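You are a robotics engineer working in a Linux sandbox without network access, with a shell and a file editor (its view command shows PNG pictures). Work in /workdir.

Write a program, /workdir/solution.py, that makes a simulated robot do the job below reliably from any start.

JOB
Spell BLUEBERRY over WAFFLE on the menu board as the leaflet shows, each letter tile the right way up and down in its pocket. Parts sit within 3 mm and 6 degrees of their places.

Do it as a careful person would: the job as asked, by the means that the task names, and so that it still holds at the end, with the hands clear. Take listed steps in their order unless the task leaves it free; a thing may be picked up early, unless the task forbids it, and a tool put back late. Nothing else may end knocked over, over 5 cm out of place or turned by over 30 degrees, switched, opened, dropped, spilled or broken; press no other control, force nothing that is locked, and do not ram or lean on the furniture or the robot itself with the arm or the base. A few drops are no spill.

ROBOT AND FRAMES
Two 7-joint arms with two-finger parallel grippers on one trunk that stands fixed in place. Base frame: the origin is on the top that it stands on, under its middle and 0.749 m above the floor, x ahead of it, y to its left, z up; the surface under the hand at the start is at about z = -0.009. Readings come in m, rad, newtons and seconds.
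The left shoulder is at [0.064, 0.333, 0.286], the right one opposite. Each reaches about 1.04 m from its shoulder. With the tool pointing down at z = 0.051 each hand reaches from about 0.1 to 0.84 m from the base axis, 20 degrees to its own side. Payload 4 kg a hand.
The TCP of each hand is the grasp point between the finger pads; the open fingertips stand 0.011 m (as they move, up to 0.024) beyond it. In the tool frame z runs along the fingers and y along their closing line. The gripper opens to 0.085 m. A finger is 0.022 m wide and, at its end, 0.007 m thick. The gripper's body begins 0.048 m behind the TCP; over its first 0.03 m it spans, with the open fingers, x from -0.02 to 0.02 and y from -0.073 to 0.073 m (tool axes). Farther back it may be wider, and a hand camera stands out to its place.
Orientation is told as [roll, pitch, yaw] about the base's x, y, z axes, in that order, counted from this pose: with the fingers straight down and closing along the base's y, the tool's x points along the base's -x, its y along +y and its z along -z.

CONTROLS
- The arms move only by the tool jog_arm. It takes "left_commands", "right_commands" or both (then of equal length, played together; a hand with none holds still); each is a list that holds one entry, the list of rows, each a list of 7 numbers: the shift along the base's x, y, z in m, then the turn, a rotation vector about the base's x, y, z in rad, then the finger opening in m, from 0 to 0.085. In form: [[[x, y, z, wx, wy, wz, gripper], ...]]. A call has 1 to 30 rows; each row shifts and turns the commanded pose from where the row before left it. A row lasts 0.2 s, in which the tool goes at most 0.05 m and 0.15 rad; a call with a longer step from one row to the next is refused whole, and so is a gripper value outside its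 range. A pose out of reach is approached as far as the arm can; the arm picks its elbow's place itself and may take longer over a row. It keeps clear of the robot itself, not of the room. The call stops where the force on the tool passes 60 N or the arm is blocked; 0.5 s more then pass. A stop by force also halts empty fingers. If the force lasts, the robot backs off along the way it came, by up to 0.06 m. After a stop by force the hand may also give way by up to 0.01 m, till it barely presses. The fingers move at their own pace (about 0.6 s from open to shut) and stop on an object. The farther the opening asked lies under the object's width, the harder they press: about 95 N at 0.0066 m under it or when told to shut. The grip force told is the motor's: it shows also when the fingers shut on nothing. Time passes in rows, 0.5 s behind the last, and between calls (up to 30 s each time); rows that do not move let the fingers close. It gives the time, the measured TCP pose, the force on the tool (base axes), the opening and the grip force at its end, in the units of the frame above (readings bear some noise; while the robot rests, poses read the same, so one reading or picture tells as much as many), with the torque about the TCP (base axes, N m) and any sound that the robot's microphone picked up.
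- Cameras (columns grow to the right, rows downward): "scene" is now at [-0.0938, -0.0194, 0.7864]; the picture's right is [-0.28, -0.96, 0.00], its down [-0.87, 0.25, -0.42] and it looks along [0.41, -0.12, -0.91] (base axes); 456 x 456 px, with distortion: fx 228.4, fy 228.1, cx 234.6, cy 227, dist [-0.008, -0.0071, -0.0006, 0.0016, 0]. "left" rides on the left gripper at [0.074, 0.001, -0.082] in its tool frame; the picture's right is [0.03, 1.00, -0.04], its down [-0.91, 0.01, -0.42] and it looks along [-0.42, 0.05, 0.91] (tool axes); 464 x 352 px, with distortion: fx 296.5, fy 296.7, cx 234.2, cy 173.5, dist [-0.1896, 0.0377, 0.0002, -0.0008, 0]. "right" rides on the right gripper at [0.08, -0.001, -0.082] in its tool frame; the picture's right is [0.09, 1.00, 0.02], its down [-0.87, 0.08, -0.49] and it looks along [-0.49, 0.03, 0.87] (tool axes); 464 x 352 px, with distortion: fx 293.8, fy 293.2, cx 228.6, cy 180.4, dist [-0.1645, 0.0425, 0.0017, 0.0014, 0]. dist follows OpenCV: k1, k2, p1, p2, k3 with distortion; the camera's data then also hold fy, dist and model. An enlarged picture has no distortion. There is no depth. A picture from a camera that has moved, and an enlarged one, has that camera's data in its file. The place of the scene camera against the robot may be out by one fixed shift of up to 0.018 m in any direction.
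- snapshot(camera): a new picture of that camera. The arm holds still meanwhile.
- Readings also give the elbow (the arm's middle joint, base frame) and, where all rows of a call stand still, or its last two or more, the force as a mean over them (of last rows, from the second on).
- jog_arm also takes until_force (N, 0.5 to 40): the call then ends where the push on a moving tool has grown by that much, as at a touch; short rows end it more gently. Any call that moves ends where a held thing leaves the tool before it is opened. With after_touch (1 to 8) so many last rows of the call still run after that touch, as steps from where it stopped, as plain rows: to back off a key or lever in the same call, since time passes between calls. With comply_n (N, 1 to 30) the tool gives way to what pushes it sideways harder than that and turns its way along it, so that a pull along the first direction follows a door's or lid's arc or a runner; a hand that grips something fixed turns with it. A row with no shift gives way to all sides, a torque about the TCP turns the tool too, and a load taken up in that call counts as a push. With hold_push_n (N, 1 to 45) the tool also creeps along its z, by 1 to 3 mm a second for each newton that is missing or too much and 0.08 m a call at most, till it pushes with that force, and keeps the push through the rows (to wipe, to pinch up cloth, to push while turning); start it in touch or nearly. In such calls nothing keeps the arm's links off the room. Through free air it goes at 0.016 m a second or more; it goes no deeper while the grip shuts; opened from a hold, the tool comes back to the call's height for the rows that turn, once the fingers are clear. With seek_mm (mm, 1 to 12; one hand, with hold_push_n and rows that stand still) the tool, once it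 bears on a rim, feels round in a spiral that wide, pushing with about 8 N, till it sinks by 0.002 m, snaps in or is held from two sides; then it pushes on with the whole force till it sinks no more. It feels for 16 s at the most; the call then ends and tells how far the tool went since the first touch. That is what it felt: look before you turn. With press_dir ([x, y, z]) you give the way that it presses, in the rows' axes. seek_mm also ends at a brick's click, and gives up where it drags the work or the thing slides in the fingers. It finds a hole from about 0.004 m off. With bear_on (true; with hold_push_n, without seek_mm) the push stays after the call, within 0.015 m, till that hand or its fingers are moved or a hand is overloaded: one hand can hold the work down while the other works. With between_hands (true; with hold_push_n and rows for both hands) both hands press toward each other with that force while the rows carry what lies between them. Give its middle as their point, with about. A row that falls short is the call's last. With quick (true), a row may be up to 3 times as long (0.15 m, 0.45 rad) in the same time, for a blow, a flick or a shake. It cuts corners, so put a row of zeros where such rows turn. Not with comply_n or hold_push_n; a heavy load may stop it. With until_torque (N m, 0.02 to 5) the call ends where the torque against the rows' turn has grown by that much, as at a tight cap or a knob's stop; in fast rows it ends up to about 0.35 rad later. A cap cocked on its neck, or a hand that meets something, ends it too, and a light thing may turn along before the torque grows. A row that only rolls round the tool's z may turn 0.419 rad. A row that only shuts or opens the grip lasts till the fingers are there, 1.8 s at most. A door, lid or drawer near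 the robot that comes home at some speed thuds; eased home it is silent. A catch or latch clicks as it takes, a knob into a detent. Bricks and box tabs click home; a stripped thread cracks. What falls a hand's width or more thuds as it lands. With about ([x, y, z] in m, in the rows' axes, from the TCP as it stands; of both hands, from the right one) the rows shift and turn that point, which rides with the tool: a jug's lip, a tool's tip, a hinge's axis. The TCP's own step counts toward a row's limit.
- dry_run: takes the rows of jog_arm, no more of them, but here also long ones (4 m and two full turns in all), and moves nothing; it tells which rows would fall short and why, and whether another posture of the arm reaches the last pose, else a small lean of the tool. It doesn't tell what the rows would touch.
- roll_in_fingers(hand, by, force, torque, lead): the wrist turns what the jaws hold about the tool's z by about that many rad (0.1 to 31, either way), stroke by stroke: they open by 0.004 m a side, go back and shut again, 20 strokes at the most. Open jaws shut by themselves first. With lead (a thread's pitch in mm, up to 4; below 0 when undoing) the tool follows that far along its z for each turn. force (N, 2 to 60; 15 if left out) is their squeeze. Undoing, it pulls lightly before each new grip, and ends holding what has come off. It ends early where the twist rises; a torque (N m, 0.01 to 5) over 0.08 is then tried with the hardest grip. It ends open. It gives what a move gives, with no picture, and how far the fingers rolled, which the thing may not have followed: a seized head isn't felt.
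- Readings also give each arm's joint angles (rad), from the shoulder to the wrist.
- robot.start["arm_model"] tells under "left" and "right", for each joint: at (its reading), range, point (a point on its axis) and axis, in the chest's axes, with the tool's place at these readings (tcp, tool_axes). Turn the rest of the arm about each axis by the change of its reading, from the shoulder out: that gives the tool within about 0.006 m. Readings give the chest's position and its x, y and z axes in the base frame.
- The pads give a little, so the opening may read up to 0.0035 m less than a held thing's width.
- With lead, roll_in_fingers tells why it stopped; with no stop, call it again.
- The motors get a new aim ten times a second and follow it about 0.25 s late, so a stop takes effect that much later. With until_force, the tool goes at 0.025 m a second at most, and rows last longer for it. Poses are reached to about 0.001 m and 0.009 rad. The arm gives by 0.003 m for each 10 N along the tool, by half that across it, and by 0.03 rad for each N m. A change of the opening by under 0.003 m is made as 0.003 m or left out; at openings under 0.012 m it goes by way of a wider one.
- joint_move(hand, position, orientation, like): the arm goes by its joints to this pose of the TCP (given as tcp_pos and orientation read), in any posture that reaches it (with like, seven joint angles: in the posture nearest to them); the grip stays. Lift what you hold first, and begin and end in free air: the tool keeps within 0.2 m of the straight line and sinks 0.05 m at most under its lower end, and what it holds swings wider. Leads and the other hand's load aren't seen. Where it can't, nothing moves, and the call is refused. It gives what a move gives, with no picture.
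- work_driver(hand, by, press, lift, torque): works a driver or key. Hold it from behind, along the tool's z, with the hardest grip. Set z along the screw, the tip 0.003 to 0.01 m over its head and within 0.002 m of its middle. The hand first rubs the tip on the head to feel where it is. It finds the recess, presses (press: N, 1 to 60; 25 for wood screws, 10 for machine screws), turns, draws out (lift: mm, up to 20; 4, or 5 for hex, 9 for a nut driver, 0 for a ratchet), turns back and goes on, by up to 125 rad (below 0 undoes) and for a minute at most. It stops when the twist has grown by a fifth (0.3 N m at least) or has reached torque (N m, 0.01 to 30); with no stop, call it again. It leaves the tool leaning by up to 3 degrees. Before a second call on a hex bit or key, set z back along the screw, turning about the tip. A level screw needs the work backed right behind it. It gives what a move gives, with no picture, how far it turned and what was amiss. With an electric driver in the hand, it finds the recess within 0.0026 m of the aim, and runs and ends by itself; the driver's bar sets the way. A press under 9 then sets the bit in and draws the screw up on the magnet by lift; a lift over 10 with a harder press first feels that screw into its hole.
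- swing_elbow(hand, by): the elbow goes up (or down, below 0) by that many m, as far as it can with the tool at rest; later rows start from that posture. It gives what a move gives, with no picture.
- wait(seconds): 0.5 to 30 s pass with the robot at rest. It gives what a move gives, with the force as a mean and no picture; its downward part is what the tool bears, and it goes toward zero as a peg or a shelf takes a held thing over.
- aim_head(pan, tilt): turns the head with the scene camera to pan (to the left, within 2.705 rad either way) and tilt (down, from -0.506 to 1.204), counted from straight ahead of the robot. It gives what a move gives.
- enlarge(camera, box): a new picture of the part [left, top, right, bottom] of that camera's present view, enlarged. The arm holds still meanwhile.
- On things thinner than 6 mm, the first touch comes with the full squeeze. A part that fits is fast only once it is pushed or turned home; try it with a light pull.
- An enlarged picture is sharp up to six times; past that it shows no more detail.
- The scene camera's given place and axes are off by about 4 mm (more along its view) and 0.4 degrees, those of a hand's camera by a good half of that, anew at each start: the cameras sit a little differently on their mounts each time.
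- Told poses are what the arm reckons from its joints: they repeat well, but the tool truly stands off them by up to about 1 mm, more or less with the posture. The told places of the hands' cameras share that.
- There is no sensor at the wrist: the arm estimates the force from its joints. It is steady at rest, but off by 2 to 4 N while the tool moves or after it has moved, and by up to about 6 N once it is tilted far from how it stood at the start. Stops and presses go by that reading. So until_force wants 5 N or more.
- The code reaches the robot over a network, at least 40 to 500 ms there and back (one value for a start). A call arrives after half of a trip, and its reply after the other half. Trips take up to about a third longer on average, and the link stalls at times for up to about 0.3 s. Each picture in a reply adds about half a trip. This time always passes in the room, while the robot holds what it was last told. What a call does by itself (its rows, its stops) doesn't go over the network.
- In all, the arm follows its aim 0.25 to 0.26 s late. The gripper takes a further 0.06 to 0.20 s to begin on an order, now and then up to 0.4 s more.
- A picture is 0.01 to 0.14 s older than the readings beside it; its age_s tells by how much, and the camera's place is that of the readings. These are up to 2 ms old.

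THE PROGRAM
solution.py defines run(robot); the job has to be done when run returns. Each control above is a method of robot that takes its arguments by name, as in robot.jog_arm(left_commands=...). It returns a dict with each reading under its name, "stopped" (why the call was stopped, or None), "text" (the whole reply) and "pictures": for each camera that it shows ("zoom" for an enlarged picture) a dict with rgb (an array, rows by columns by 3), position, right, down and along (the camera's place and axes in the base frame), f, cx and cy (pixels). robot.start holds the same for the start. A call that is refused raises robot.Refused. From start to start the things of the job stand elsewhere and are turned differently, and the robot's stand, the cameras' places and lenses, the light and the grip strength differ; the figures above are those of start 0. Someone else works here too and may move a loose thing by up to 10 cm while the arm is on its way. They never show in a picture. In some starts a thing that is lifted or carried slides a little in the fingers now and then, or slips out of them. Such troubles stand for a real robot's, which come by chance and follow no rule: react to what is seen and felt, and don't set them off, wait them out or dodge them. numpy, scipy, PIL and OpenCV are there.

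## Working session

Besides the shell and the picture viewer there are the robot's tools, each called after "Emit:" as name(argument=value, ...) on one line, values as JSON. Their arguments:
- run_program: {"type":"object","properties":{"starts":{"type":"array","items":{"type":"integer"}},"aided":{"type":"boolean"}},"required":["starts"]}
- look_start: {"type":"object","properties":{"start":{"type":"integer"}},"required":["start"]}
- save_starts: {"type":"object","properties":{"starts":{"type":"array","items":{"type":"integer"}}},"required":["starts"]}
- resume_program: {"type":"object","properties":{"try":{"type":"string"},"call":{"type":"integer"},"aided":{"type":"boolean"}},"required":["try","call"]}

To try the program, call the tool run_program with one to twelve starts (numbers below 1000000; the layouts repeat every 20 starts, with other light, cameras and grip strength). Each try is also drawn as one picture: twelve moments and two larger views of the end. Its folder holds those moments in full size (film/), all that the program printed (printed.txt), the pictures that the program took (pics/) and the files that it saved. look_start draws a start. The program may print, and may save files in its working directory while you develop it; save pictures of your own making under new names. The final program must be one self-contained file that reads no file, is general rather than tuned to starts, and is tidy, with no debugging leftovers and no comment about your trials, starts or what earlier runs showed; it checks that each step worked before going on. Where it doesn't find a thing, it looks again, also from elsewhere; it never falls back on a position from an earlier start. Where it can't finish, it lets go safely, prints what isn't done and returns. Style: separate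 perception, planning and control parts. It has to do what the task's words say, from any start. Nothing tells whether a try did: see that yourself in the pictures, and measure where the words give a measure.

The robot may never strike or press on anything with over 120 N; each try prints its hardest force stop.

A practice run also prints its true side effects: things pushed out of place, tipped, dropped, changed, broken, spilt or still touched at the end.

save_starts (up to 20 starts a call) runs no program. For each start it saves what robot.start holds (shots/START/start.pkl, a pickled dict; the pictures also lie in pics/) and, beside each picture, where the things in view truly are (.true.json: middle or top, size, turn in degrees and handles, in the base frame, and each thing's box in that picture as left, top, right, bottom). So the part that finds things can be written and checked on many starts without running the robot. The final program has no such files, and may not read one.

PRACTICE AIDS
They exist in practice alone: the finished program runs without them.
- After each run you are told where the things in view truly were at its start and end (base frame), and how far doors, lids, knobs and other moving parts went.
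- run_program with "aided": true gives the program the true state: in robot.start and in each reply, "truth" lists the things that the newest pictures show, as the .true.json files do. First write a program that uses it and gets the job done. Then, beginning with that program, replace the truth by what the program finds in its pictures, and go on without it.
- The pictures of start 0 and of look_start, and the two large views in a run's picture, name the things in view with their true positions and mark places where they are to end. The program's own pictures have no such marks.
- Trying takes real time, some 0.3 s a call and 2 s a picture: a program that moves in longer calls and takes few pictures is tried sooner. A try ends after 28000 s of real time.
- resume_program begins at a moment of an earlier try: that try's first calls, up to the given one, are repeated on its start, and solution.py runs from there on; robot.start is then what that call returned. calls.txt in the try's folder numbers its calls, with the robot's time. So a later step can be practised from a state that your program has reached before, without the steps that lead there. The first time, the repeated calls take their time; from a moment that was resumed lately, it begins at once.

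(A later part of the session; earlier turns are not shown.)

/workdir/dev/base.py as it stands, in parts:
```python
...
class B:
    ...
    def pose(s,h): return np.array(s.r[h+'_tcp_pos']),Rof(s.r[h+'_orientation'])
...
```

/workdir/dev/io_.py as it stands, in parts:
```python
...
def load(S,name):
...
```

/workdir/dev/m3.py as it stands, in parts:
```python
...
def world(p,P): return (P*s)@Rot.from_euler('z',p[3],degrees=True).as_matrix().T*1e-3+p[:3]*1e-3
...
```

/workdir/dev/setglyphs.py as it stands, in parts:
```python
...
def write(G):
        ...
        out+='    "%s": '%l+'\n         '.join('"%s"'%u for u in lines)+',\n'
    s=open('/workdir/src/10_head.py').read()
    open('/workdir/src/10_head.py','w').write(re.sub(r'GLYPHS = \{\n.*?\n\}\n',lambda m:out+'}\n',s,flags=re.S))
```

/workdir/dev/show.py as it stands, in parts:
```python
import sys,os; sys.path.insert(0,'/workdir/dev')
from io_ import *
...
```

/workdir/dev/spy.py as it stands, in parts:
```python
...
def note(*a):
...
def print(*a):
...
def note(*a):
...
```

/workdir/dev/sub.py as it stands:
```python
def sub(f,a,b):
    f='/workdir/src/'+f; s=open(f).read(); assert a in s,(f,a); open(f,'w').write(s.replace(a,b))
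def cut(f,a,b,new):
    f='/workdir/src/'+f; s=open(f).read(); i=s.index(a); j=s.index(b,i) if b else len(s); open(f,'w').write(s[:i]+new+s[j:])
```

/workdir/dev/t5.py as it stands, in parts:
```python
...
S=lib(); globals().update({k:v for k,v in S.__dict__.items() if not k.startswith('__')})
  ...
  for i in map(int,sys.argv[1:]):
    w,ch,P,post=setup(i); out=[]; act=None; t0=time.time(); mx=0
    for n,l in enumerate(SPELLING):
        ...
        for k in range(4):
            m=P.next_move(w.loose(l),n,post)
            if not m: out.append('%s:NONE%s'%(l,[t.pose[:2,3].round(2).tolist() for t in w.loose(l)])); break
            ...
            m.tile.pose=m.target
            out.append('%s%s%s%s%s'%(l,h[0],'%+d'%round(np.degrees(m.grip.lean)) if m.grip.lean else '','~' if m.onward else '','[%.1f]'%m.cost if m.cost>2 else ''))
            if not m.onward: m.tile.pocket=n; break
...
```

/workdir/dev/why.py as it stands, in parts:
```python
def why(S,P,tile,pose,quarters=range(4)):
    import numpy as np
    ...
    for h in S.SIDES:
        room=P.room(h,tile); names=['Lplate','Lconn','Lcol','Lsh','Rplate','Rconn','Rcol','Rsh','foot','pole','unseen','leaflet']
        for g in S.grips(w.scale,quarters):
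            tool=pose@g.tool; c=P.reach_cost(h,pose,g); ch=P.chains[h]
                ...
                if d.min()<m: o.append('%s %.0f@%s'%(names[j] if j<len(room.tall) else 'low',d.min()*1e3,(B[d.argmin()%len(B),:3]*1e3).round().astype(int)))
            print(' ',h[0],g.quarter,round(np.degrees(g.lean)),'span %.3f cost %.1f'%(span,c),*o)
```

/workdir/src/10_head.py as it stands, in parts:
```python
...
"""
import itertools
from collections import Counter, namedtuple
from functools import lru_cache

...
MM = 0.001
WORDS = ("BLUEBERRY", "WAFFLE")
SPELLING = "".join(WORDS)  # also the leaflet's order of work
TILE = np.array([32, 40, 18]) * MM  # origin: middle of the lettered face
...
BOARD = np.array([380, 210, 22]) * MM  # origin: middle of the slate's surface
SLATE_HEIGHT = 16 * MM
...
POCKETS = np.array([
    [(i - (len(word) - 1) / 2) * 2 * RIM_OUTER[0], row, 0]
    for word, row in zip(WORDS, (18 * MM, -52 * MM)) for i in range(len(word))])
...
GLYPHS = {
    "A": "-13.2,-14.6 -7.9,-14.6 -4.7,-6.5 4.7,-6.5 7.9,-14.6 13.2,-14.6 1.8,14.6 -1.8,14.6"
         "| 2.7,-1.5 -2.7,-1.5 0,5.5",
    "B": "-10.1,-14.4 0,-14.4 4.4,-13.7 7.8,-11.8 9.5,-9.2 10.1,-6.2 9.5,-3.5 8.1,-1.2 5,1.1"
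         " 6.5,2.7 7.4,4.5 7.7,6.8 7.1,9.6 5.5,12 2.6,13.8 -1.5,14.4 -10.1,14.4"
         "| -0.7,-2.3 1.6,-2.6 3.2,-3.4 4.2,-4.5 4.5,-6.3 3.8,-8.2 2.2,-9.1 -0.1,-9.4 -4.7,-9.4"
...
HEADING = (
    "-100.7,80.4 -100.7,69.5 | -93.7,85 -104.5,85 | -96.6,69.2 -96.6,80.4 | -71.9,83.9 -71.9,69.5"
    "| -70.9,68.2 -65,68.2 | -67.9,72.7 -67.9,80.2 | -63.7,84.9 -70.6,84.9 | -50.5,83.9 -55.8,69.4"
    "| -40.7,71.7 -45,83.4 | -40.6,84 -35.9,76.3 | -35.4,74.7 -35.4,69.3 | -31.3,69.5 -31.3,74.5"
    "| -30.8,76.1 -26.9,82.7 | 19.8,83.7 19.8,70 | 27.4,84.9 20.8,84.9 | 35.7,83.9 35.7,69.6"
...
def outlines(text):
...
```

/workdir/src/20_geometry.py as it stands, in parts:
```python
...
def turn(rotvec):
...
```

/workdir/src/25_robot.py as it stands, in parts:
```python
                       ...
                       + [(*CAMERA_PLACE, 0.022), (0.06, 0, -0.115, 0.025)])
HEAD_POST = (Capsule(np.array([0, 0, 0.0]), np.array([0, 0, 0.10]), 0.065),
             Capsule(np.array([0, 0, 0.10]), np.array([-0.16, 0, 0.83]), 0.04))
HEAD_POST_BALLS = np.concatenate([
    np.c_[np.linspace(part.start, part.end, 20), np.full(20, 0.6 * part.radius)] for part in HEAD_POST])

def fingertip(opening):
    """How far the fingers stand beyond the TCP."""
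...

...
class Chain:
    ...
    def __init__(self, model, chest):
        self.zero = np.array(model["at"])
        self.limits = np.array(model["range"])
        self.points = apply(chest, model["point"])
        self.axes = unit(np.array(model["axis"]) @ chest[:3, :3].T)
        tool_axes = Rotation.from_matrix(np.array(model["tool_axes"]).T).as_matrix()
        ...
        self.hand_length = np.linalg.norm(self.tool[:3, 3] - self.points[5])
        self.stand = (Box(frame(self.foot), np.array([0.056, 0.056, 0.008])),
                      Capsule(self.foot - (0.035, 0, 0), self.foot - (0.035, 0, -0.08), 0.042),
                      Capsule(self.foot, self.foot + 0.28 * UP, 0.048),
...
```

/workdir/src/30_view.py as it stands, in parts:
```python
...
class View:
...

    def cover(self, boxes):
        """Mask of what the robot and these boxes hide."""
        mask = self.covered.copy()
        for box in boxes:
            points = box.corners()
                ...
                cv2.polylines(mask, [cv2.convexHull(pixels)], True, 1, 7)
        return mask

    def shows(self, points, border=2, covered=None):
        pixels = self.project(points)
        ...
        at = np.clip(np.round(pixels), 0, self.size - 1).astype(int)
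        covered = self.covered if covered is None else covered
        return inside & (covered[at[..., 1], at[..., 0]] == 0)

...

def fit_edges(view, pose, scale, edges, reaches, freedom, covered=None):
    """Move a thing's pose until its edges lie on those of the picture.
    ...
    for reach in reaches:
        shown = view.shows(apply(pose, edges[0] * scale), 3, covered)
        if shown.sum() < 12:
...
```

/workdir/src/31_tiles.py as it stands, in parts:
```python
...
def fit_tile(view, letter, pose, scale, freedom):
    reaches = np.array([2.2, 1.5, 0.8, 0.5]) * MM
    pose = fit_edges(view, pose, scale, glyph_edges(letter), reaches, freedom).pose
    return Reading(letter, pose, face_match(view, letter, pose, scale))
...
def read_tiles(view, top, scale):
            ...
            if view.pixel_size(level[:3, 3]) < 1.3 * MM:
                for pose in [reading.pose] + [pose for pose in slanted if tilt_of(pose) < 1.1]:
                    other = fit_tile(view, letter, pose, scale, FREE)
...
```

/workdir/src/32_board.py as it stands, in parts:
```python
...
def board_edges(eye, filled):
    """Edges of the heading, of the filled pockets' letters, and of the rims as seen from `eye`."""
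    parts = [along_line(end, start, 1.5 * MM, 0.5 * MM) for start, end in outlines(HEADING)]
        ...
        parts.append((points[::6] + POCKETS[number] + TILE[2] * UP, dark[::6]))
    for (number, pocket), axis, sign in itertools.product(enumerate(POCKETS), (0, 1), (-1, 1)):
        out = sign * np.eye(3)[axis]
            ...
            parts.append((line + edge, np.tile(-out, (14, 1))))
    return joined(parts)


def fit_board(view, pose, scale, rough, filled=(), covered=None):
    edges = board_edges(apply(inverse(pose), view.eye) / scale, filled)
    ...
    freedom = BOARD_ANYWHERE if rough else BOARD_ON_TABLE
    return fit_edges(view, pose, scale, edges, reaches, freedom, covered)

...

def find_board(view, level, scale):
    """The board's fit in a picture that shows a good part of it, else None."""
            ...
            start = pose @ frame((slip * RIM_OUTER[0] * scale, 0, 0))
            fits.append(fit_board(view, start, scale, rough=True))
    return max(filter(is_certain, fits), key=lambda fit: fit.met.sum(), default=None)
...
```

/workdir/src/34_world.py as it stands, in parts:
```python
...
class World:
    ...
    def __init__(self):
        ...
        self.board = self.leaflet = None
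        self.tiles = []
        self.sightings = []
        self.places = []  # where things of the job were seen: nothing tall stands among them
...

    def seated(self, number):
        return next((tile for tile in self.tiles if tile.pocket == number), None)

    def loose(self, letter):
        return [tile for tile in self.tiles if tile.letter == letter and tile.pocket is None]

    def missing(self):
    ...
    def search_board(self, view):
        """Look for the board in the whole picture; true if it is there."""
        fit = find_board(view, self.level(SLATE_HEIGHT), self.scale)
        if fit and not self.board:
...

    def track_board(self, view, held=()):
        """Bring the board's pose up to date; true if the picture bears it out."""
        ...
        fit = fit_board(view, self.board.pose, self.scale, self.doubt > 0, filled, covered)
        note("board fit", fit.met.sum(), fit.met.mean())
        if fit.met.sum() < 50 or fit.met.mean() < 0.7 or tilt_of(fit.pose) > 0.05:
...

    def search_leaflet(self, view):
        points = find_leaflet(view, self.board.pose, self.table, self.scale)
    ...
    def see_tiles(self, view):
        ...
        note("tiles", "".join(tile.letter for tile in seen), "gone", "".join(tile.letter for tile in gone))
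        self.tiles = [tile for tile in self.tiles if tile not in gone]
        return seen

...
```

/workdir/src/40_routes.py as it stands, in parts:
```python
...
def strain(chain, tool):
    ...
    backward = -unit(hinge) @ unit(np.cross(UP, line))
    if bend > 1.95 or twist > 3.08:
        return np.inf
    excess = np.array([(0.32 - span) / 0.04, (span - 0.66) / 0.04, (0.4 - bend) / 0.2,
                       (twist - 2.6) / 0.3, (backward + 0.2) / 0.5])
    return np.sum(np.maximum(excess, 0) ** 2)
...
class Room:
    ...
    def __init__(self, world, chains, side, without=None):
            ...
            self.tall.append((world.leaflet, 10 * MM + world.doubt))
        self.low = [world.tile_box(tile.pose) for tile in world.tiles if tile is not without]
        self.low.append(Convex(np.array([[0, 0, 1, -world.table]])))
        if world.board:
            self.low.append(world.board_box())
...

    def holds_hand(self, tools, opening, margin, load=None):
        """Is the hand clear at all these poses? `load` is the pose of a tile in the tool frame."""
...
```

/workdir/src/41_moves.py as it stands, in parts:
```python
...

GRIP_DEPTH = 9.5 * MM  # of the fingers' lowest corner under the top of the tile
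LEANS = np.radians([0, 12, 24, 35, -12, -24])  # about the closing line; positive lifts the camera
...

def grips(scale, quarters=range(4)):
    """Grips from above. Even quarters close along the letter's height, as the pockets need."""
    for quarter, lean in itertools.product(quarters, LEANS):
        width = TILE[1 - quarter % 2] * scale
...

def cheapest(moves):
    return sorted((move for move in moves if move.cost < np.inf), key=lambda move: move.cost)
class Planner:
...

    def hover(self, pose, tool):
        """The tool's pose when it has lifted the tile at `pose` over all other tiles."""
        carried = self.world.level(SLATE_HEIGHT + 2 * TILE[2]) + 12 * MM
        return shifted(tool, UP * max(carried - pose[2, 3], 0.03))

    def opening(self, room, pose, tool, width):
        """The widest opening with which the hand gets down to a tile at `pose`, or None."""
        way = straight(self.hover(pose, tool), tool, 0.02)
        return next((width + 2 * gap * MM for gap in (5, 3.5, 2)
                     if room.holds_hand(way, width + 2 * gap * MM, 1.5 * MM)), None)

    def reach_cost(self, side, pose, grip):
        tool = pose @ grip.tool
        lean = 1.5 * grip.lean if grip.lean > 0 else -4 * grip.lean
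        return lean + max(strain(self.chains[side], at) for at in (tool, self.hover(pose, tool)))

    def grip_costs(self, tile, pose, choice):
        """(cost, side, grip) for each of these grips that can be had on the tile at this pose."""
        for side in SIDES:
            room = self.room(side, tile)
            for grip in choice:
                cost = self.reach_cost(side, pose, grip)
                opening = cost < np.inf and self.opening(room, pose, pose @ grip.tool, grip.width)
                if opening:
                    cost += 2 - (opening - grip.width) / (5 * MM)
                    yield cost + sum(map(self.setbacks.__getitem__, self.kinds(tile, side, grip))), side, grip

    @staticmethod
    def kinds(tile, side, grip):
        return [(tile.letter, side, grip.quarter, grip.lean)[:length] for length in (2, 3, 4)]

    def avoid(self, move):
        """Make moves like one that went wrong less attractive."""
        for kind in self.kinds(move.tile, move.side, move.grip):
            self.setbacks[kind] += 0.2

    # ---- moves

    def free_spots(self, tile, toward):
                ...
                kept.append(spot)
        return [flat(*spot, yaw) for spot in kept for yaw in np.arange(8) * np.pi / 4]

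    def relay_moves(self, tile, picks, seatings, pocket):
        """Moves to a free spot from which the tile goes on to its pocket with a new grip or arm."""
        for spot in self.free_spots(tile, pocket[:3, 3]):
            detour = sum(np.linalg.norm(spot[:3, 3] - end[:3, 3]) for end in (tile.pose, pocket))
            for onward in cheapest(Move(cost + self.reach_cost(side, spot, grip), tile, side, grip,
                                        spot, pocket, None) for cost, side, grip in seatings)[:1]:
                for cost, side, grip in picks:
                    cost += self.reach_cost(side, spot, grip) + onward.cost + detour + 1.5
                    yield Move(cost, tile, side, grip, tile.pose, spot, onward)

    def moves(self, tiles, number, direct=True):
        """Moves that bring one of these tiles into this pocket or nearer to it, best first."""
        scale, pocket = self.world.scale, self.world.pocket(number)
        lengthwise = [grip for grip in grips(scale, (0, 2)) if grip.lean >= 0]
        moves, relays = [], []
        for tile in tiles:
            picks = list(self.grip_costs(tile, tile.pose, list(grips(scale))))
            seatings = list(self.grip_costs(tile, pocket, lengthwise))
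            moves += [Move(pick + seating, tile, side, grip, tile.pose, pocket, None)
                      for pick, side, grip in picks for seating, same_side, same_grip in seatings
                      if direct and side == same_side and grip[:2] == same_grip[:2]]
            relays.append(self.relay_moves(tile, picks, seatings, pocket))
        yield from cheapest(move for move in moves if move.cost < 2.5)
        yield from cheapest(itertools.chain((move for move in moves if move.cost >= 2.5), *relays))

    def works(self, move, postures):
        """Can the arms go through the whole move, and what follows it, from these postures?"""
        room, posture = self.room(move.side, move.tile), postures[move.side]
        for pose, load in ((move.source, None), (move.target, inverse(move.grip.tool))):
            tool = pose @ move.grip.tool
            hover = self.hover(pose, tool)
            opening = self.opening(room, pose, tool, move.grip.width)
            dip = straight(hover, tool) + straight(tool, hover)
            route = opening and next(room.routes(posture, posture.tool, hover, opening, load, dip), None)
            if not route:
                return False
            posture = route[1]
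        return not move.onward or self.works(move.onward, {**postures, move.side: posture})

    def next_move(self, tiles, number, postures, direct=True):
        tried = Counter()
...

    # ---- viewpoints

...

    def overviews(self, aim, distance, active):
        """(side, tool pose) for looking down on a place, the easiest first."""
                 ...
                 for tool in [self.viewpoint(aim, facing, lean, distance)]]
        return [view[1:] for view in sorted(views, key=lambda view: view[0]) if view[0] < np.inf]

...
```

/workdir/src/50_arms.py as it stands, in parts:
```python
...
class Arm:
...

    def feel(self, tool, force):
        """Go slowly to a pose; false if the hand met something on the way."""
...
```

```bash
cd /workdir/dev && cat > /tmp/e1.py <<'EOF'
import sys; sys.path.insert(0,'/workdir/dev')
from sub import *
cut('25_robot.py','HEAD_POST = (','def fingertip','''HEAD_MAST = Capsule(np.array([0, 0, 0.10]), np.array([-0.16, 0, 0.83]), 0.04)
HEAD_POST = (HEAD_MAST, Capsule(np.array([0, 0, -0.02]), np.array([0, 0, 0.06]), 0.057),
             Box(frame((-0.02, 0, 0.095)), np.array([0.097, 0.028, 0.012])))
HEAD_MAST_BALLS = np.c_[np.linspace(HEAD_MAST.start, HEAD_MAST.end, 30), np.full(30, 0.024)]


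''')
sub('25_robot.py','''Box(frame(self.foot), np.array([0.056, 0.056, 0.008])),
                      Capsule(self.foot - (0.035, 0, 0), self.foot - (0.035, 0, -0.08), 0.042),''','''Box(frame(self.foot - 0.01 * UP), np.array([0.051, 0.051, 0.01])),
                      Capsule(self.foot - (0.02, 0, 0), self.foot - (0.02, 0, -0.08), 0.042),''')
sub('50_arms.py','HEAD_POST_BALLS','HEAD_MAST_BALLS')
sub('why.py' if 0 else '../dev/why.py',"'foot','pole'","'mast','foot','bracket'")
EOF
python3 /tmp/e1.py; python3 - <<'EOF'
import pickle,numpy as np
st=pickle.load(open('/workdir/shots/0/start.pkl','rb'))
print(st['arm_model']['left']['range']); print(st['arm_model']['right']['range'])
print(np.round(st['arm_model']['left']['point'],3).tolist())
EOF
cd /workdir/dev && (python3 t5.py 0 1 2 3 4 5 6 7 8 9 > /tmp/a.txt 2>&1 & python3 t5.py 10 11 12 13 14 15 16 17 18 19 > /tmp/b.txt 2>&1; wait; cut -c1-330 /tmp/a.txt /tmp/b.txt)
```

```text
[[-3.05433, 3.05433], [-2.19911, 2.19911], [-3.05433, 3.05433], [0.03491, 2.53073], [-3.05433, 3.05433], [-2.04204, 2.04204], [-3.05433, 3.05433]]
[[-3.05433, 3.05433], [-2.19911, 2.19911], [-3.05433, 3.05433], [0.03491, 2.53073], [-3.05433, 3.05433], [-2.04204, 2.04204], [-3.05433, 3.05433]]
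[[0.06, 0.33, -0.128], [0.064, 0.333, 0.0], [0.12, 0.27, 0.193], [0.172, 0.198, 0.384], [0.356, 0.267, 0.314], [0.449, 0.305, 0.28], [0.449, 0.305, 0.113]]
0 3s el0.24 Br Lr Ul+12~[2.5] Ul El Br El Rl Rl+24 Yl+12 Wr+12[2.2] Ar Fr+12 Fr+12 Lr+24[2.4] (E)
1 6s el0.21 Bl Ll Ul El Br~[2.1] Bl El Rr Rl Yl Wl+12 Ar+12 Fl+12 Fl Lr+24~[3.5] Lr El
2 14s el0.31 Bl Ll Ul El+12 Br~[3.0] Bl+12 El+12 Rr+24 Rl~[6.1] Rl+35[4.1] Yr+12~[3.3] Yr+12 Wl Al-12~[5.3] Al+12 Fl~[4.1] Fl+12[2.2] Fr+24~[6.8] Fl+24[3.5] Ll+24[5.4] E:NONE[[0.08, 0.81]]
3 4s el0.24 Br Lr+12 Ul+35[2.6] El Br Er Rl Rr+12 Yr Wr+12 Ar+24 Fr F:NONE[[0.57, 0.13]] Ll[2.8] Er+35~[4.0] El
4 14s el0.29 Br Lr Ul Er (B) El+12 Rr Rr+24~[3.2] Rr Yl Wr+24[2.5] Al+12~[2.8] Ar Fr Fl Ll Er-12~[6.0] Er
5 6s el0.22 Br Lr Ur+12 Er Br-12~[4.7] Br El+24 Rr+12 R:NONE[[0.44, 0.13]] Yl+12 Wr+24~[3.0] Wr Ar Fr+24[2.3] Fr+12 Lr+12~[3.1] Ll E:NONE[[0.51, 0.12]]
Traceback (most recent call last):
  File "/workdir/dev/t5.py", line 34, in <module>
    if act and act!=h: post[act]=next(P.room(act).routes(post[act],post[act].tool,P.parking(act),.05))[1]
                                 ~~~~^^^^^^^^^^^^^^^^^^^^^^^^^^^^^^^^^^^^^^^^^^^^^^^^^^^^^^^^^^^^^^^^^
StopIteration
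10 4s el0.22 Br Lr Ur Er Bl Er+12 Rr Rr+12 Yr Wl+24[2.3] Ar+24~[3.2] Ar Fr Fl Lr El+24[2.3]
11 3s el0.15 Br Ll Ur Er Br El Rr Rr+12[2.2] Yr Wr Ar Fr Fr+12[2.5] Lr El+12
12 5s el0.22 Br Lr Ur Er Br+12 Er+35[3.2] Rr Rr+12[2.7] Yr Wr Ar Fr Fr Ll-12~[4.6] Ll El+35~[4.0] El
13 4s el0.22 Bl Ll Ur Er (B) Er Rl Rr Yr Wr Al Fr Fl+24 Lr El-12~[3.5] El
14 10s el0.24 Bl Ll+12 Ul+12 Er+24 Bl El+12 Rr Rl Yl Wr+24 Al-24~[8.2] Ar+12 Fr+12 Fr Ll+12~[3.5] Lr Er+35~[3.8] Er
15 7s el0.28 Br+24 Ll+24[2.5] Ul+24[2.0] Er Bl+12 El+12 Rr (R) Yl Wl-24~[6.2] Wr+12 Al+35[5.3] Fr (F) Ll~ Lr E:NONE[[0.01, 0.44]]
16 4s el0.18 Br Lr+24 Ul Er Br-12~[3.7] Br Er Rr Rr Yr Wl-24~[5.8] Wr Al Fl Fr (L) Er
17 4s el0.15 Br Lr Ur+12 El Br Er Rl (R) Yl+12 Wr Al+12 Fr Fr+12 Lr+12[2.8] El+35~[3.5] El
18 10s el0.24 Br Lr Ur Er Br El Rl Rr-24~[5.5] Rl Yr+24[4.9] Wl (A) Fr+12 Fr+12[3.3] Ll+24~[3.0] Ll Er-12~[4.0] El
19 8s el0.31 Bl Ll Ur~ Ul El Bl Er+12[2.1] Rr~[2.0] Rl Rr+35[4.8] Yr~[2.5] Yl Wr Ar+12 Fr~[2.0] Fl (F) (L) Er+12~[2.7] El
```

```bash
cd /workdir && cat > /tmp/e2.py <<'EOF'
import sys; sys.path.insert(0,'/workdir/dev')
from sub import *
sub('10_head.py','from functools import lru_cache','from contextlib import suppress\nfrom functools import lru_cache')
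# ---- kinematics
sub('25_robot.py','''        self.limits = np.array(model["range"])
''','''        self.limits = np.array(model["range"])
        self.limits[6] += (-0.2, 0.2)  # the elbow gives way for the last bit of roll
''')
sub('40_routes.py','if bend > 1.95 or twist > 3.08:','if bend > 1.95:')
sub('40_routes.py','(twist - 2.6) / 0.3','(twist - 2.6) / 0.25')
sub('40_routes.py','''        self.low = [world.tile_box(tile.pose) for tile in world.tiles if tile is not without]
        self.low.append(Convex(np.array([[0, 0, 1, -world.table]])))
''','''        self.tiles = [world.tile_box(tile.pose) for tile in world.tiles if tile is not without]
        self.low = self.tiles + [Convex(np.array([[0, 0, 1, -world.table]]))]
''')
sub('40_routes.py','''    def holds_hand(self''','''    def holds_tile(self, pose):
        face = apply(pose, grid(*TILE[:2] / 2, 4 * MM) * self.world.scale)
        return all(box.distance(face).min() > 2 * MM for box in self.tiles)

    def holds_hand(self''')
# ---- view
sub('30_view.py','''    def cover(self, boxes):
        """Mask of what the robot and these boxes hide."""
        mask = self.covered.copy()
''','''    def without(self, boxes):
        """This view, less what these boxes hide."""
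        view = copy.copy(self)
        view.covered = mask = self.covered.copy()
''')
sub('30_view.py','''        return mask

    def shows(self, points, border=2, covered=None):''','''        return view

    def shows(self, points, border=2):''')
sub('30_view.py','''        covered = self.covered if covered is None else covered
        return inside & (covered[''','''        return inside & (self.covered[''')
sub('30_view.py','reaches, freedom, covered=None)','reaches, freedom)')
sub('30_view.py','scale), 3, covered)','scale), 3)')
sub('10_head.py','import itertools','import copy\nimport itertools')
sub('32_board.py','rough, filled=(), covered=None)','filled, rough)')
sub('32_board.py','reaches, freedom, covered)','reaches, freedom)')
sub('32_board.py','def find_board(view, level, scale):','def find_board(view, level, scale, filled):')
sub('32_board.py','fit_board(view, start, scale, rough=True)','fit_board(view, start, scale, filled, rough=True)')
sub('31_tiles.py','tilt_of(pose) < 1.1','tilt_of(pose) < 1.9')
# ---- world
sub('34_world.py','''        self.tiles = []
''','''        self.board_missed = False
        self.tiles = []
        self.lost_at = None  # where a tile last went missing
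''')
sub('34_world.py','''    def seated(self, number):
        return next((tile for tile in self.tiles if tile.pocket == number), None)

    def loose(self, letter):
        return [tile for tile in self.tiles if tile.letter == letter and tile.pocket is None]
''','''    def filled(self):
        return [tile.pocket for tile in self.tiles if tile.pocket is not None]

    def loose(self, letters):
        return [tile for tile in self.tiles if tile.letter in letters and tile.pocket is None]

    def on_table(self, pose):
        """Does a tile at this pose lie flat on the table, face up?"""
        return abs(pose[2, 3] - self.level(TILE[2])) < MM and tilt_of(pose) < 0.01
''')
sub('34_world.py','find_board(view, self.level(SLATE_HEIGHT), self.scale)','find_board(view, self.level(SLATE_HEIGHT), self.scale, self.filled())')
cut('34_world.py','    def track_board','        note("board fit"','''    def track_board(self, view, least=150):
        """Bring the board's pose up to date; true if at least so many edge points bear it out."""
        view = view.without(self.tile_box(tile.pose) for tile in self.loose(GLYPHS))
        fit = fit_board(view, self.board.pose, self.scale, self.filled(), rough=self.doubt > 0)
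''')
EOF
python3 /tmp/e2.py; sed -n '/def track_board/,/def move_board/p' src/34_world.py
```

```text
    def track_board(self, view, least=150):
        """Bring the board's pose up to date; true if at least so many edge points bear it out."""
        view = view.without(self.tile_box(tile.pose) for tile in self.loose(GLYPHS))
        fit = fit_board(view, self.board.pose, self.scale, self.filled(), rough=self.doubt > 0)
        note("board fit", fit.met.sum(), fit.met.mean())
        if fit.met.sum() < 50 or fit.met.mean() < 0.7 or tilt_of(fit.pose) > 0.05:
            return False
        met = fit.points[fit.met]
        if len(met) > 150:
            self.sightings.append(sighting(view, self.board, fit.pose, met[::25], self.scale))
        if view.camera in SIDES and (len(met) > 150 or held):
            middle = frame(met.mean(axis=0) * [1, 1, 0] * self.scale)
            self.move_board(self.lowered(view, fit.pose @ middle, SLATE_HEIGHT) @ inverse(middle))
        return True

    def move_board(self, pose):
```

```bash
cd /workdir && cat > /tmp/e3.py <<'EOF'
import sys; sys.path.insert(0,'/workdir/dev')
from sub import *
cut('32_board.py','    """Edges of the heading, of','    for (number, pocket)','''    """Edges of the heading, the rims and the filled pockets' letters, as seen from `eye`."""
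    parts = [along_line(end, start, 1.5 * MM, 0.5 * MM) for start, end in outlines(HEADING)]
''')
sub('32_board.py','''    return joined(parts)

''','''    points, dark = joined(parts)
    shares = np.linspace(0, (TILE[2] - points[:, 2:]) / (eye[2] - points[:, 2:]), 5)
    sight_lines = points + shares * (eye - points)
    shown, letters = np.ones(len(points), bool), []
    for number in filled:
        inside = np.abs(sight_lines - POCKETS[number])[..., :2] < TILE[:2] / 2 + 2 * MM
        shown &= ~inside.all(axis=-1).any(axis=0)
        ink, to_ink = glyph_edges(SPELLING[number])
        letters.append((ink[::6] + POCKETS[number] + TILE[2] * UP, to_ink[::6]))
    return joined([(points[shown], dark[shown])] + letters)

''')
cut('34_world.py','        if fit.met.sum() < 50 or','    def search_leaflet','''        met = fit.points[fit.met]
        if len(met) < least or fit.met.mean() < 0.7 or tilt_of(fit.pose) > 0.05:
            return False
        self.sightings.append(sighting(view, self.board, fit.pose, met[::25], self.scale))
        if view.camera in SIDES:
            middle = frame(met.mean(axis=0) * [1, 1, 0] * self.scale)
            self.move_board(self.lowered(view, fit.pose @ middle, SLATE_HEIGHT) @ inverse(middle))
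        return True

    def move_board(self, pose):
        note("board", (pose[:3, 3] - self.board.pose[:3, 3]) / MM, np.degrees(yaw_of(pose)))
        self.board.pose, self.board_missed = pose, False
        self.places.extend(self.board_box().corners())
        for tile in self.tiles:
            if tile.pocket is not None:
                tile.pose = self.pocket(tile.pocket)

''')
sub('34_world.py','''        self.tiles = [tile for tile in self.tiles if tile not in gone]
''','''        for tile in gone:
            self.tiles.remove(tile)
            self.lost_at = tile.pose[:3, 3]
''')
# ---- planner
cut('41_moves.py','GRIP_DEPTH =','def cheapest','''# A grip's quarter is its turn about the face; even ones close along the letter's height, as
# the pockets need. Its lean is about the closing line, and lifts the camera if positive.
Grip = namedtuple("Grip", "cost quarter lean tool width")  # `tool` is a pose in the tile's frame
Move = namedtuple("Move", "cost tile side grip source target onward")

# Leans in degrees; depths of the fingers' lowest corner and offsets along the side in mm.
PLAIN_GRIPS = ((0, 12, 24, 35, -12), (10,), (0,))
ALL_GRIPS = ((0, 12, 24, 35, 45, -12, -24, -35, -45), (10, 7), (0, -7, 7))


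def grips(choice, scale):
    for quarter, lean, depth, offset in itertools.product(range(4), *choice):
        cost = max(lean / 38, -lean / 14) + (10 - depth) / 2 + abs(offset) / 7
        width = TILE[1 - quarter % 2] * scale
        axes = turn((0, np.radians(lean), 0)) @ TOOL_DOWN
        corner = PAD[0] / 2 * np.sin(np.radians(lean))
        tip = np.array([offset * MM - corner, 0, abs(corner) - depth * MM * scale])
        tool = flat(0, 0, 0, quarter * np.pi / 2) @ frame(tip - axes[:, 2] * fingertip(width), axes)
        yield Grip(cost, quarter, lean, tool, width)


''')
cut('41_moves.py','    def hover(self','    # ---- moves','''    def hover(self, pose, tool):
        """The tool's pose when it has lifted the tile at `pose` over all other tiles."""
        bottom = self.world.tile_box(pose).corners()[:, 2].min()
        carried = self.world.level(SLATE_HEIGHT + TILE[2]) + 12 * MM
        return shifted(tool, UP * max(carried - bottom, 0.03))

    def opening(self, room, pose, tool, width):
        """The widest opening with which the hand gets down to a tile at `pose`, or None."""
        way = straight(self.hover(pose, tool), tool, 0.02)
        return next((width + 2 * gap * MM for gap in (5, 3.5, 2)
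                     if room.holds_hand(way, width + 2 * gap * MM, 1.5 * MM)), None)

    def reach_cost(self, side, pose, grip):
        tool = pose @ grip.tool
        return grip.cost + max(strain(self.chains[side], shifted(tool, lift * UP)) for lift in (0, 0.04))

    def grip_costs(self, tile, pose, choice):
        """(cost, side, grip) for each of these grips that can be had on the tile at this pose."""
        for side in SIDES:
            room = self.room(side, tile)
            for grip in choice:
                cost = self.reach_cost(side, pose, grip)
                opening = cost < np.inf and self.opening(room, pose, pose @ grip.tool, grip.width)
                if opening:
                    cost += 2 - (opening - grip.width) / (5 * MM)
                    cost += sum(self.setbacks[kind] for kind in self.kinds(tile, side, grip))
                    yield cost, side, grip

    @staticmethod
    def kinds(tile, side, grip):
        return [(tile.letter, side, grip.quarter, grip.lean)[:length] for length in (2, 3, 4)]

    def avoid(self, move):
        """Make moves like one that went wrong less attractive."""
        for kind in self.kinds(move.tile, move.side, move.grip):
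            self.setbacks[kind] = 2 * self.setbacks[kind] + 0.1

''')
cut('41_moves.py','    def relay_moves','    # ---- viewpoints','''    def relay_moves(self, tile, picks, seatings, pocket):
        """Moves to a free spot from which the tile goes on to its pocket with a new grip or arm."""
        for spot in self.free_spots(tile, pocket[:3, 3]):
            detour = sum(np.linalg.norm(spot[:3, 3] - end[:3, 3]) for end in (tile.pose, pocket))
            for onward in cheapest(Move(cost + self.reach_cost(side, spot, grip), tile, side, grip,
                                        spot, pocket, None) for cost, side, grip in seatings)[:1]:
                for cost, side, grip in picks:
                    cost += self.reach_cost(side, spot, grip) + onward.cost + detour + 1.5
                    yield Move(cost, tile, side, grip, tile.pose, spot, onward)

    def moves(self, tiles, number, choice):
        """Moves that bring one of these tiles into this pocket or to a spot near it, best first."""
        pocket, all_grips = self.world.pocket(number), list(grips(choice, self.world.scale))
        lengthwise = [grip for grip in all_grips if grip.quarter % 2 == 0 and grip.lean >= 0]
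        moves, relays = [], []
        for tile in tiles:
            picks = list(self.grip_costs(tile, tile.pose, all_grips))
            seatings = list(self.grip_costs(tile, pocket, lengthwise))
            moves += [Move(pick + seating, tile, side, grip, tile.pose, pocket, None)
                      for pick, side, grip in picks for seating, same_side, same_grip in seatings
                      if side == same_side and grip is same_grip and tile.letter == SPELLING[number]]
            relays.append(self.relay_moves(tile, picks, seatings, pocket))
        yield from cheapest(move for move in moves if move.cost < 2.5)
        yield from cheapest(itertools.chain((move for move in moves if move.cost >= 2.5), *relays))

    def works(self, move, postures):
        """Can the arms go through the whole move, and what follows it, from these postures?"""
        room, posture = self.room(move.side, move.tile), postures[move.side]
        for pose, load in ((move.source, None), (move.target, inverse(move.grip.tool))):
            tool = pose @ move.grip.tool
            hover = self.hover(pose, tool)
            opening = self.opening(room, pose, tool, move.grip.width)
            dip = straight(hover, tool) + straight(tool, hover)
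            route = opening and next(room.routes(posture, posture.tool, hover, opening, load, dip), None)
            if not route:
                return False
            posture = route[1]
        return not move.onward or self.works(move.onward, {**postures, move.side: posture})

    def next_move(self, number, postures):
        """The move that this pocket needs next, or None.

        Tiles that have fallen come first, then those with its letter, then what hems those in.
        """
        world = self.world
        fallen = [tile for tile in world.loose(SPELLING) if not world.on_table(tile.pose)]
        wanted = world.loose(SPELLING[number])
        neighbours = [tile for tile in world.loose(SPELLING) if tile not in wanted
                      and any(near(tile.pose, other.pose, 0.07, np.inf) for other in wanted)]
        for tiles, choice in itertools.product((fallen, wanted, neighbours), (PLAIN_GRIPS, ALL_GRIPS)):
            tried = Counter()
            for move in self.moves(tiles, number, choice):
                if choice is PLAIN_GRIPS and move.cost > 7:
                    break
                kind = (move.tile, move.side, move.grip.quarter, move.grip.lean)
                tried[kind] += 1
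                if tried[kind] <= 6 and self.works(move, postures):
                    return move
        return None

    def resting_places(self, move, near_to):
        """Poses at which a tile that is held can be set down instead."""
        room = self.room(move.side)
        places = [move.source] * bool(self.world.on_table(move.source))
        for pose in places + self.free_spots(move.tile, near_to):
            if (self.reach_cost(move.side, pose, move.grip) < np.inf and room.holds_tile(pose)
                    and self.opening(room, pose, pose @ move.grip.tool, move.grip.width)):
                yield pose

''')
EOF
python3 /tmp/e3.py
git init -q . 2>/dev/null; rm src/51_job.py
cat > src/51_pilot.py <<'EOF'
class Pilot:
    """Takes the hands about. One arm works while the other is parked."""

    def __init__(self, arms, planner):
        self.arms, self.planner = arms, planner
        self.active = None  # the side of the arm that is not parked

    def postures(self):
        return {side: arm.posture for side, arm in self.arms.items()}

    def travel(self, side, goal, load=None, then=()):
        """Take a hand to a pose by a clear route; false if there is none."""
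        arm = self.arms[side]
        routes = self.planner.room(side).routes(arm.posture, arm.aim, goal, arm.opening, load, then)
        for tools, _ in itertools.islice(routes, 4):
            if self.active != side:
                self.park()
                self.active = side
            if arm.can_follow(tools + list(then)):
                arm.follow(tools)
                return True
        return False

    @staticmethod
    def rise(arm):
        """Go up from wherever the hand is, drawing in as far as the arm's reach asks for."""
        start = to_polar(arm.chain, arm.aim)
        top = np.r_[start[0], np.clip(start[1], 0.3, 0.55), max(start[2], HIGH), start[3:]]
        arm.jog(curved(arm.chain, [start, top]))

    def park(self):
        if self.active:
            arm, parking = self.arms[self.active], self.planner.parking(self.active)
            if not self.travel(arm.side, parking):
                self.rise(arm)
                arm.raise_elbow()
                if not self.travel(arm.side, parking):
                    arm.go_by_joints(parking)
            arm.raise_elbow()
            self.active = None

    def park_both(self):
        for arm in self.arms.values():
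            self.rise(arm)
        for side in SIDES:
            self.active = side
            self.park()


EOF
cat > src/52_scout.py <<'EOF'
# =============================================================================
# Control: looking
# =============================================================================

class Scout:
    """Takes the pictures that the map needs."""

    def __init__(self, world, planner, pilot, cameras):
        self.world, self.planner, self.pilot, self.cameras = world, planner, pilot, cameras

    def views(self, viewpoints, count):
        """Pictures from the first viewpoints that a hand can get to, one by one as asked for."""
        for side, tool in viewpoints:
            self.pilot.arms[side].opening = FULL_OPENING
            if self.pilot.travel(side, tool):
                yield self.cameras.snapshot(side)
                count -= 1
                if not count:
                    return

    def overviews(self, place, distance, count=1):
        return self.views(self.planner.viewpoints(place, distance, self.pilot.active), count)

    def circle(self, place):
        """Slanted pictures of a place from all round."""
        for facing in FACINGS:
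            viewpoints = self.planner.viewpoints(place, 0.22, self.pilot.active, [facing], [-0.3, -0.1])
            yield from self.views(viewpoints, 1)

    def sweep(self, area, by_hand):
        """Pictures that cover these cells of the plan, by hand or from the head."""
        points = PLAN_GRID + self.world.table * UP
        if not by_hand:
            self.pilot.park()
            scene = self.cameras.snapshot("scene")
            area = area & scene.shows(points, 8)
        while area.sum() * PLAN_STEP ** 2 > 0.01:
            place = densest(area) + self.world.table * UP
            area = area & (np.linalg.norm(points - place, axis=-1) > 0.1)
            for view in self.overviews(place, 0.52) if by_hand else [self.cameras.zoom(scene, place, 0.27)]:
                area = area & ~view.shows(points, 20)
                yield view

    def observe(self, view):
        self.world.track_board(view)
        return self.world.see_tiles(view)

    def look(self, side):
        return self.observe(self.cameras.snapshot(side))

    def observe_while_missing(self, views):
        while self.world.missing() and (view := next(views, None)):
            self.observe(view)

    def locate_board(self):
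        self.pilot.park()
        scene = self.cameras.snapshot("scene")
        level = self.world.level(SLATE_HEIGHT)
        likely = [pose[:3, 3] for pose, _ in board_guesses(scene, level)[:1]]
        likely.append(scene.on_level(scene.centre, level)[0])
        everywhere = np.ones(PLAN_GRID.shape[:2], bool)
        views = itertools.chain((self.cameras.zoom(scene, place, 0.3) for place in likely),
                                self.sweep(everywhere, by_hand=False), self.sweep(everywhere, by_hand=True))
        if not any(map(self.world.search_board, views)):
            raise Setback("the menu board was not found")

    def locate_leaflet(self):
        self.pilot.park()
        place = apply(self.world.board.pose, (0, BOARD[1] / 2, 0))
        views = itertools.chain([self.cameras.zoom(self.cameras.snapshot("scene"), place, 0.36)],
                                self.overviews(place, 0.55, 4))
        if not any(map(self.world.search_leaflet, views)) and not self.world.leaflet:
            self.world.shun_behind_board()

    def locate_tiles(self, half_width, half_depth):
        """Look over the table round the board: from the head, then by hand while letters are missing."""
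        offsets = np.abs(apply(inverse(self.world.board.pose), PLAN_GRID))
        area = (offsets[..., 0] < half_width) & (offsets[..., 1] < half_depth)
        for view in self.sweep(area, by_hand=False):
            self.observe(view)
            self.world.see_table(view)
        self.observe_while_missing(self.sweep(area, by_hand=True))

    def locate_lost(self):
        """Look round the place where a tile went missing."""
        place = np.r_[self.world.lost_at[:2], self.world.level(TILE[2])]
        self.observe_while_missing(itertools.chain(self.overviews(place, 0.3, 2), self.circle(place)))
        self.world.lost_at = None

    def calibrate(self):
        for side in SIDES:
            for viewpoints in self.planner.calibration_views(side):
                for view in self.views(viewpoints, 1):
                    self.observe(view)
            self.world.calibrate()
        self.world.doubt = 0

    def survey(self):
        self.locate_board()
        self.locate_leaflet()
        self.locate_tiles(0.58, 0.36)
        self.calibrate()
        self.locate_leaflet()

    def read_board(self):
        for x in np.array([-0.25, 0.25]) * BOARD[0]:
            for view in self.overviews(apply(self.world.board.pose, (x, -0.02, 0)), 0.26):
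                self.observe(view)


EOF
cat > src/53_handler.py <<'EOF'
# =============================================================================
# Control: moving a tile
# =============================================================================

class Transfer:
    """One move of one tile, checked step by step."""

    def __init__(self, move, number, scout):
        self.move, self.number, self.scout = move, number, scout
        self.world, self.planner, self.pilot = scout.world, scout.planner, scout.pilot
        self.arm, self.tile, self.grip = self.pilot.arms[move.side], move.tile, move.grip
        self.load = None  # the tile's pose in the tool frame while it is held

    def carry_out(self):
        note("MOVE", self.number, self.tile.letter, self.arm.side, self.grip[:3], self.move.cost, self.move.source[:3, 3], self.move.onward and self.move.target[:3, 3])
        try:
            if self.approach():
                self.pick()
                self.place(self.move.target, in_pocket=not self.move.onward)
        except Setback:
            self.planner.avoid(self.move)
            self.let_go()
            raise
        finally:
            self.scout.look(self.arm.side)
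        self.arm.raise_elbow()

    def hover_over(self, pose):
        tool = pose @ self.grip.tool
        hover = self.planner.hover(pose, tool)
        if not self.pilot.travel(self.arm.side, hover, self.load, straight(hover, tool)):
            raise Setback(f"the hand finds no way for the {self.tile.letter}")

    def opening_at(self, pose, tool):
        room = self.planner.room(self.arm.side, self.tile)
        opening = self.planner.opening(room, pose, tool, self.grip.width)
        if not opening:
            raise Setback(f"the fingers have no room beside the {self.tile.letter}")
        return opening

    def lies_as_planned(self):
        return self.tile in self.world.loose(GLYPHS) and near(self.tile.pose, self.move.source, 0.006, 0.1)

    def approach(self):
        """Go over the tile; false if a close look shows that it lies otherwise."""
        seen = []
        if self.grip.lean < -15:  # from over the tile the camera would see its face too flat
            for view in self.scout.overviews(self.tile.pose[:3, 3], 0.2):
                seen += self.scout.observe(view)
        if self.lies_as_planned():
            self.arm.opening = self.opening_at(self.tile.pose, self.tile.pose @ self.grip.tool)
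            self.hover_over(self.tile.pose)
            seen += self.scout.look(self.arm.side)
        if self.lies_as_planned() and self.tile not in seen:
            self.world.forget(self.tile)
        return self.lies_as_planned()

    def pick(self):
        arm, pose, letter = self.arm, self.tile.pose, self.tile.letter
        tool = pose @ self.grip.tool
        arm.opening = opening = self.opening_at(pose, tool)
        arm.go(shifted(tool, 20 * MM * UP))
        if not arm.feel(tool, 8) and not near(arm.tool, tool, 2.5 * MM, 0.05):
            raise Setback(f"the fingers met something beside the {letter}")
        arm.set_fingers(self.grip.width - 10 * MM)
        if not arm.holds_something() or abs(arm.reading("grip_width") - self.grip.width) > 4 * MM:
            arm.set_fingers(opening)
            raise Setback(f"the fingers did not close on the {letter}")
        self.world.forget(self.tile)
        self.load = inverse(self.grip.tool)
        arm.go(self.planner.hover(pose, tool))

    def look_past_load(self, in_pocket):
        """See how the tile sits in the fingers, and what lies under it."""
        world, arm = self.world, self.arm
        view = self.scout.cameras.snapshot(arm.side)
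        pose = world.held_tile(view, self.tile.letter, arm.tool @ self.load)
        if not arm.holds_something() or (pose is None and in_pocket):
            raise Setback(f"the {self.tile.letter} does not show between the fingers")
        if pose is not None:
            self.load = inverse(arm.tool) @ pose
        view = view.without([world.tile_box(arm.tool @ self.load)])
        if in_pocket and not world.track_board(view, least=50):
            world.board_missed = True
            raise Setback("the board does not show where it was")
        world.see_tiles(view)

    def place(self, target, in_pocket):
        """Carry the tile to its target, set it down by touch and let go."""
        arm = self.arm
        self.hover_over(target)
        for _ in range(3):
            self.look_past_load(in_pocket)
            target = self.world.pocket(self.number) if in_pocket else target
            if not self.planner.room(arm.side).holds_tile(target):
                raise Setback(f"the place of the {self.tile.letter} is not free")
            opening = self.opening_at(target, target @ self.grip.tool)
            tool = target @ inverse(self.load)
            arm.go(shifted(tool, 11 * MM * UP))
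            arm.feel(shifted(tool, -1.5 * MM * UP), 12)
            note("seat", np.concatenate(step_between(tool, arm.tool)) * 1e3)
            if arm.tool[2, 3] - tool[2, 3] < (2.5 if in_pocket else 9) * MM or not arm.holds_something():
                self.release(opening)
            arm.go(self.planner.hover(target, tool))
            if self.load is None:
                return
        raise Setback(f"the {self.tile.letter} does not go down")

    def release(self, opening):
        self.world.lost_at = (self.arm.tool @ self.load)[:3, 3]
        self.load = None
        self.arm.set_fingers(opening)

    def let_go(self):
        """After a setback: set a tile that is still held down on the table, and draw back."""
        arm = self.arm
        self.draw_back()
        if self.load is not None:
            for pose in itertools.islice(self.planner.resting_places(self.move, arm.tool[:3, 3]), 12):
                if self.load is None or not arm.holds_something():
                    break
                with suppress(Setback):
                    self.place(pose, in_pocket=False)
                self.draw_back()
        if self.load is not None:
            if arm.holds_something():
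                arm.feel(at_height(arm.aim, self.world.table), 8)
            self.release(self.grip.width + 6 * MM)
            self.draw_back()

    def draw_back(self):
        height = self.planner.hover(self.move.target, self.move.target @ self.grip.tool)[2, 3]
        for _ in range(2):
            if self.arm.aim[2, 3] < height - 5 * MM:
                self.arm.jog(straight(self.arm.aim, at_height(self.arm.aim, height), 0.015))


# =============================================================================
# Control: the job
# =============================================================================

STEPS_PER_POCKET = 12


class Job:
    """Finds the things, then fills the pockets in the leaflet's order."""

    def __init__(self, robot):
        link = Link(robot)
        arms = {side: Arm(link, side) for side in SIDES}
        self.world = World()
        self.planner = Planner(self.world, {side: arm.chain for side, arm in arms.items()})
        self.pilot = Pilot(arms, self.planner)
        self.scout = Scout(self.world, self.planner, self.pilot, Cameras(link, arms, self.world))

    def open_pockets(self):
        return [number for number in range(len(SPELLING)) if number not in self.world.filled()]

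    def step(self, number):
        """Do the next thing that this pocket needs."""
        world, letter = self.world, SPELLING[number]
        if world.board_missed:
            self.scout.locate_board()
            self.scout.read_board()
        if world.lost_at is not None:
            self.scout.locate_lost()
        if number not in world.filled() and not world.loose(letter):
            self.scout.locate_tiles(0.7, 0.48)
        if number not in world.filled():
            move = self.planner.next_move(number, self.pilot.postures())
            if not move:
                self.pilot.park()
                raise Setback(f"no {letter} can be had")
            Transfer(move, number, self.scout).carry_out()

    def spell(self):
        self.pilot.park_both()
        self.scout.survey()
        steps = Counter()
        while due := [number for number in self.open_pockets() if steps[number] < STEPS_PER_POCKET]:
            steps[due[0]] += 1
            try:
                self.step(due[0])
                if not self.open_pockets():
                    self.scout.read_board()
            except Setback as setback:
                print(f"Setback: {setback}.")

    def report(self):
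        for number in self.open_pockets():
            word = WORDS[number >= len(WORDS[0])]
            print(f"Not done: the {SPELLING[number]} of {word}, pocket {number + 1}.")
        if not self.open_pockets():
            print(f"Done: the board reads {' over '.join(WORDS)}.")


def run(robot):
    job = Job(robot)
    for stage in (job.spell, job.pilot.park):
        try:
            stage()
        except Setback as setback:
            print(f"Stopped: {setback}.")
    job.report()
EOF
cat > /tmp/e4.py <<'EOF'
import sys; sys.path.insert(0,'/workdir/dev')
from sub import *
sub('34_world.py','''            self.tiles.remove(tile)
            self.lost_at = tile.pose[:3, 3]
        return seen
''','''            self.forget(tile)
        return seen

    def forget(self, tile):
        self.tiles.remove(tile)
        self.lost_at = tile.pose[:3, 3]
''')
cut('41_moves.py','    def overviews','        return [view[1:]','''    def viewpoints(self, aim, distance, active, facings=FACINGS, leans=(0.45, 0.2)):
        """(side, tool pose) for looking down on a place, the easiest first."""
        views = [(strain(self.chains[side], tool) + 0.5 * (side != active) + abs(lean - leans[0]), side, tool)
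                 for side in SIDES for facing in facings for lean in leans
                 for tool in [self.viewpoint(aim, facing, lean, distance)]]
''')
sub('41_moves.py','''

def grips(''','''FACINGS = np.arange(8) * np.pi / 4


def grips(''')
sub('41_moves.py','for yaw in np.arange(8) * np.pi / 4]','for yaw in FACINGS]')
sub('50_arms.py','''    def feel(self''','''    def go_by_joints(self, tool):
        orientation = Rotation.from_matrix(tool[:3, :3] @ TOOL_DOWN).as_euler("xyz")
        self.link.call("joint_move", hand=self.side, position=tool[:3, 3].tolist(),
                       orientation=orientation.tolist())
        self.aim, self.calls_since_stop = self.tool, 0

    def feel(self''')
sub('../dev/t5.py','P.next_move(w.loose(l),n,post)','P.next_move(n,post)')
sub('../dev/t5.py',"'%+d'%round(np.degrees(m.grip.lean))","'%+d'%m.grip.lean")
sub('../dev/t5.py',"if act and act!=h: post[act]=next(P.room(act).routes(post[act],post[act].tool,P.parking(act),.05))[1]","""if act and act!=h:
                r=next(P.room(act).routes(post[act],post[act].tool,P.parking(act),.05),None); post[act]=p0[act]
                if not r: out.append('NOPARK')""")
sub('../dev/t5.py',"out=[]; act=None","p0=dict(post); out=[]; act=None")
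sub('../dev/why.py','S.grips(w.scale,quarters)','S.grips(choice or S.PLAIN_GRIPS,w.scale)')
sub('../dev/why.py','quarters=range(4)','choice=None')
sub('../dev/why.py','round(np.degrees(g.lean))','g.lean')
EOF
python3 /tmp/e4.py; ./build.sh; cd dev; (python3 t5.py 2 3 5 6 7 > /tmp/a.txt 2>&1 & python3 t5.py 8 9 14 15 18 19 > /tmp/b.txt 2>&1; wait; cut -c1-330 /tmp/a.txt /tmp/b.txt)
```

```text
1886 solution.py
2 22s el0.26 Bl Ll Ul El+12 Br~[3.2] Bl+12 El+12 Rr+24 Rl~[7.0] Rl+35[5.0] Yr~[2.8] Yr+12 Wl Al-12~[5.8] Al+12[2.2] Fl~[4.6] Fl+12[2.7] Fr+24~[7.7] Fl+24[4.1] Ll+24[6.9] El~[8.2] El+35[6.3]
3 7s el0.17 Br Lr+12 Ul+35[2.9] El Br Er Rl Rr+12 Yr Wr Ar+24 Fr F:NONE[[0.57, 0.13]] Ll[2.9] Er+35~[4.0] El
5 10s el0.25 Br Lr Ur+12 Er Br-12~[4.7] Br El+24[2.1] Rr+12 Rr+24~[5.2] Rl Yl+12[2.0] Wr+24~[3.0] Wr Ar Fr+12 Fr+24[2.7] Lr+12~[3.1] Ll E:NONE[[0.51, 0.12]]
6 10s el0.19 Bl Ll Ur El Bl+35[2.5] El+12 Rl Rl+24~[5.0] Rl Yr+24[3.1] Wl-24~[5.5] Wr Al+12 Fr Fl (L) (E)
7 5s el0.24 Br Ll Ur El Bl+12 Er Rr+24~[3.4] Rr Rr-12~[3.7] Rr Yl Wl Al Fr Fr Ll+24~[3.1] Ll Er+12[2.3]
8 4s el0.16 Bl Lr Ur Er Br+12 El Rr Rr Yl (W) Al Fr Fl Lr+12 El+24~[3.0] El
9 4s el0.16 Br Ll Ur Er Br Er Rr Rr+35~[4.0] Rr Yr Wr Al+35[2.7] Fr Fl+35~[3.9] Fl Lr El
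14 11s el0.26 Bl Ll+12 Ul+12 Er+24 Bl El+12 Rr Rl Yl Wr+24 Al-24~[8.3] Ar+12 Fr+12 Fr Ll+12~[3.6] Lr Er+35~[3.8] Er
15 14s el0.28 Br+24 Ll+12[2.5] Ul+24[2.3] Er Bl+12 El+12 Rr (R) Yl Wl-24~[6.2] Wr+12 Al+24~[6.6] Ar Fr (F) Ll~ Lr El-35~[7.3] Er
18 7s el0.22 Br Lr Ur Er Br El Rl Rr-12~[6.4] Rr+12[2.3] Yl+35~[4.6] Yl Wl (A) Fr+12 Fr+12~[2.8] Fl Ll~ Ll Er-12~[4.1] El
19 7s el0.23 Bl Ll Ur~ Ul El Bl Er+12[2.2] Rr~[2.0] Rl Rl+35~[4.8] Rl Yr~[2.5] Yl Wr Ar+12 Fr~[2.0] Fl (F) (L) Er+12~[2.7] El
```

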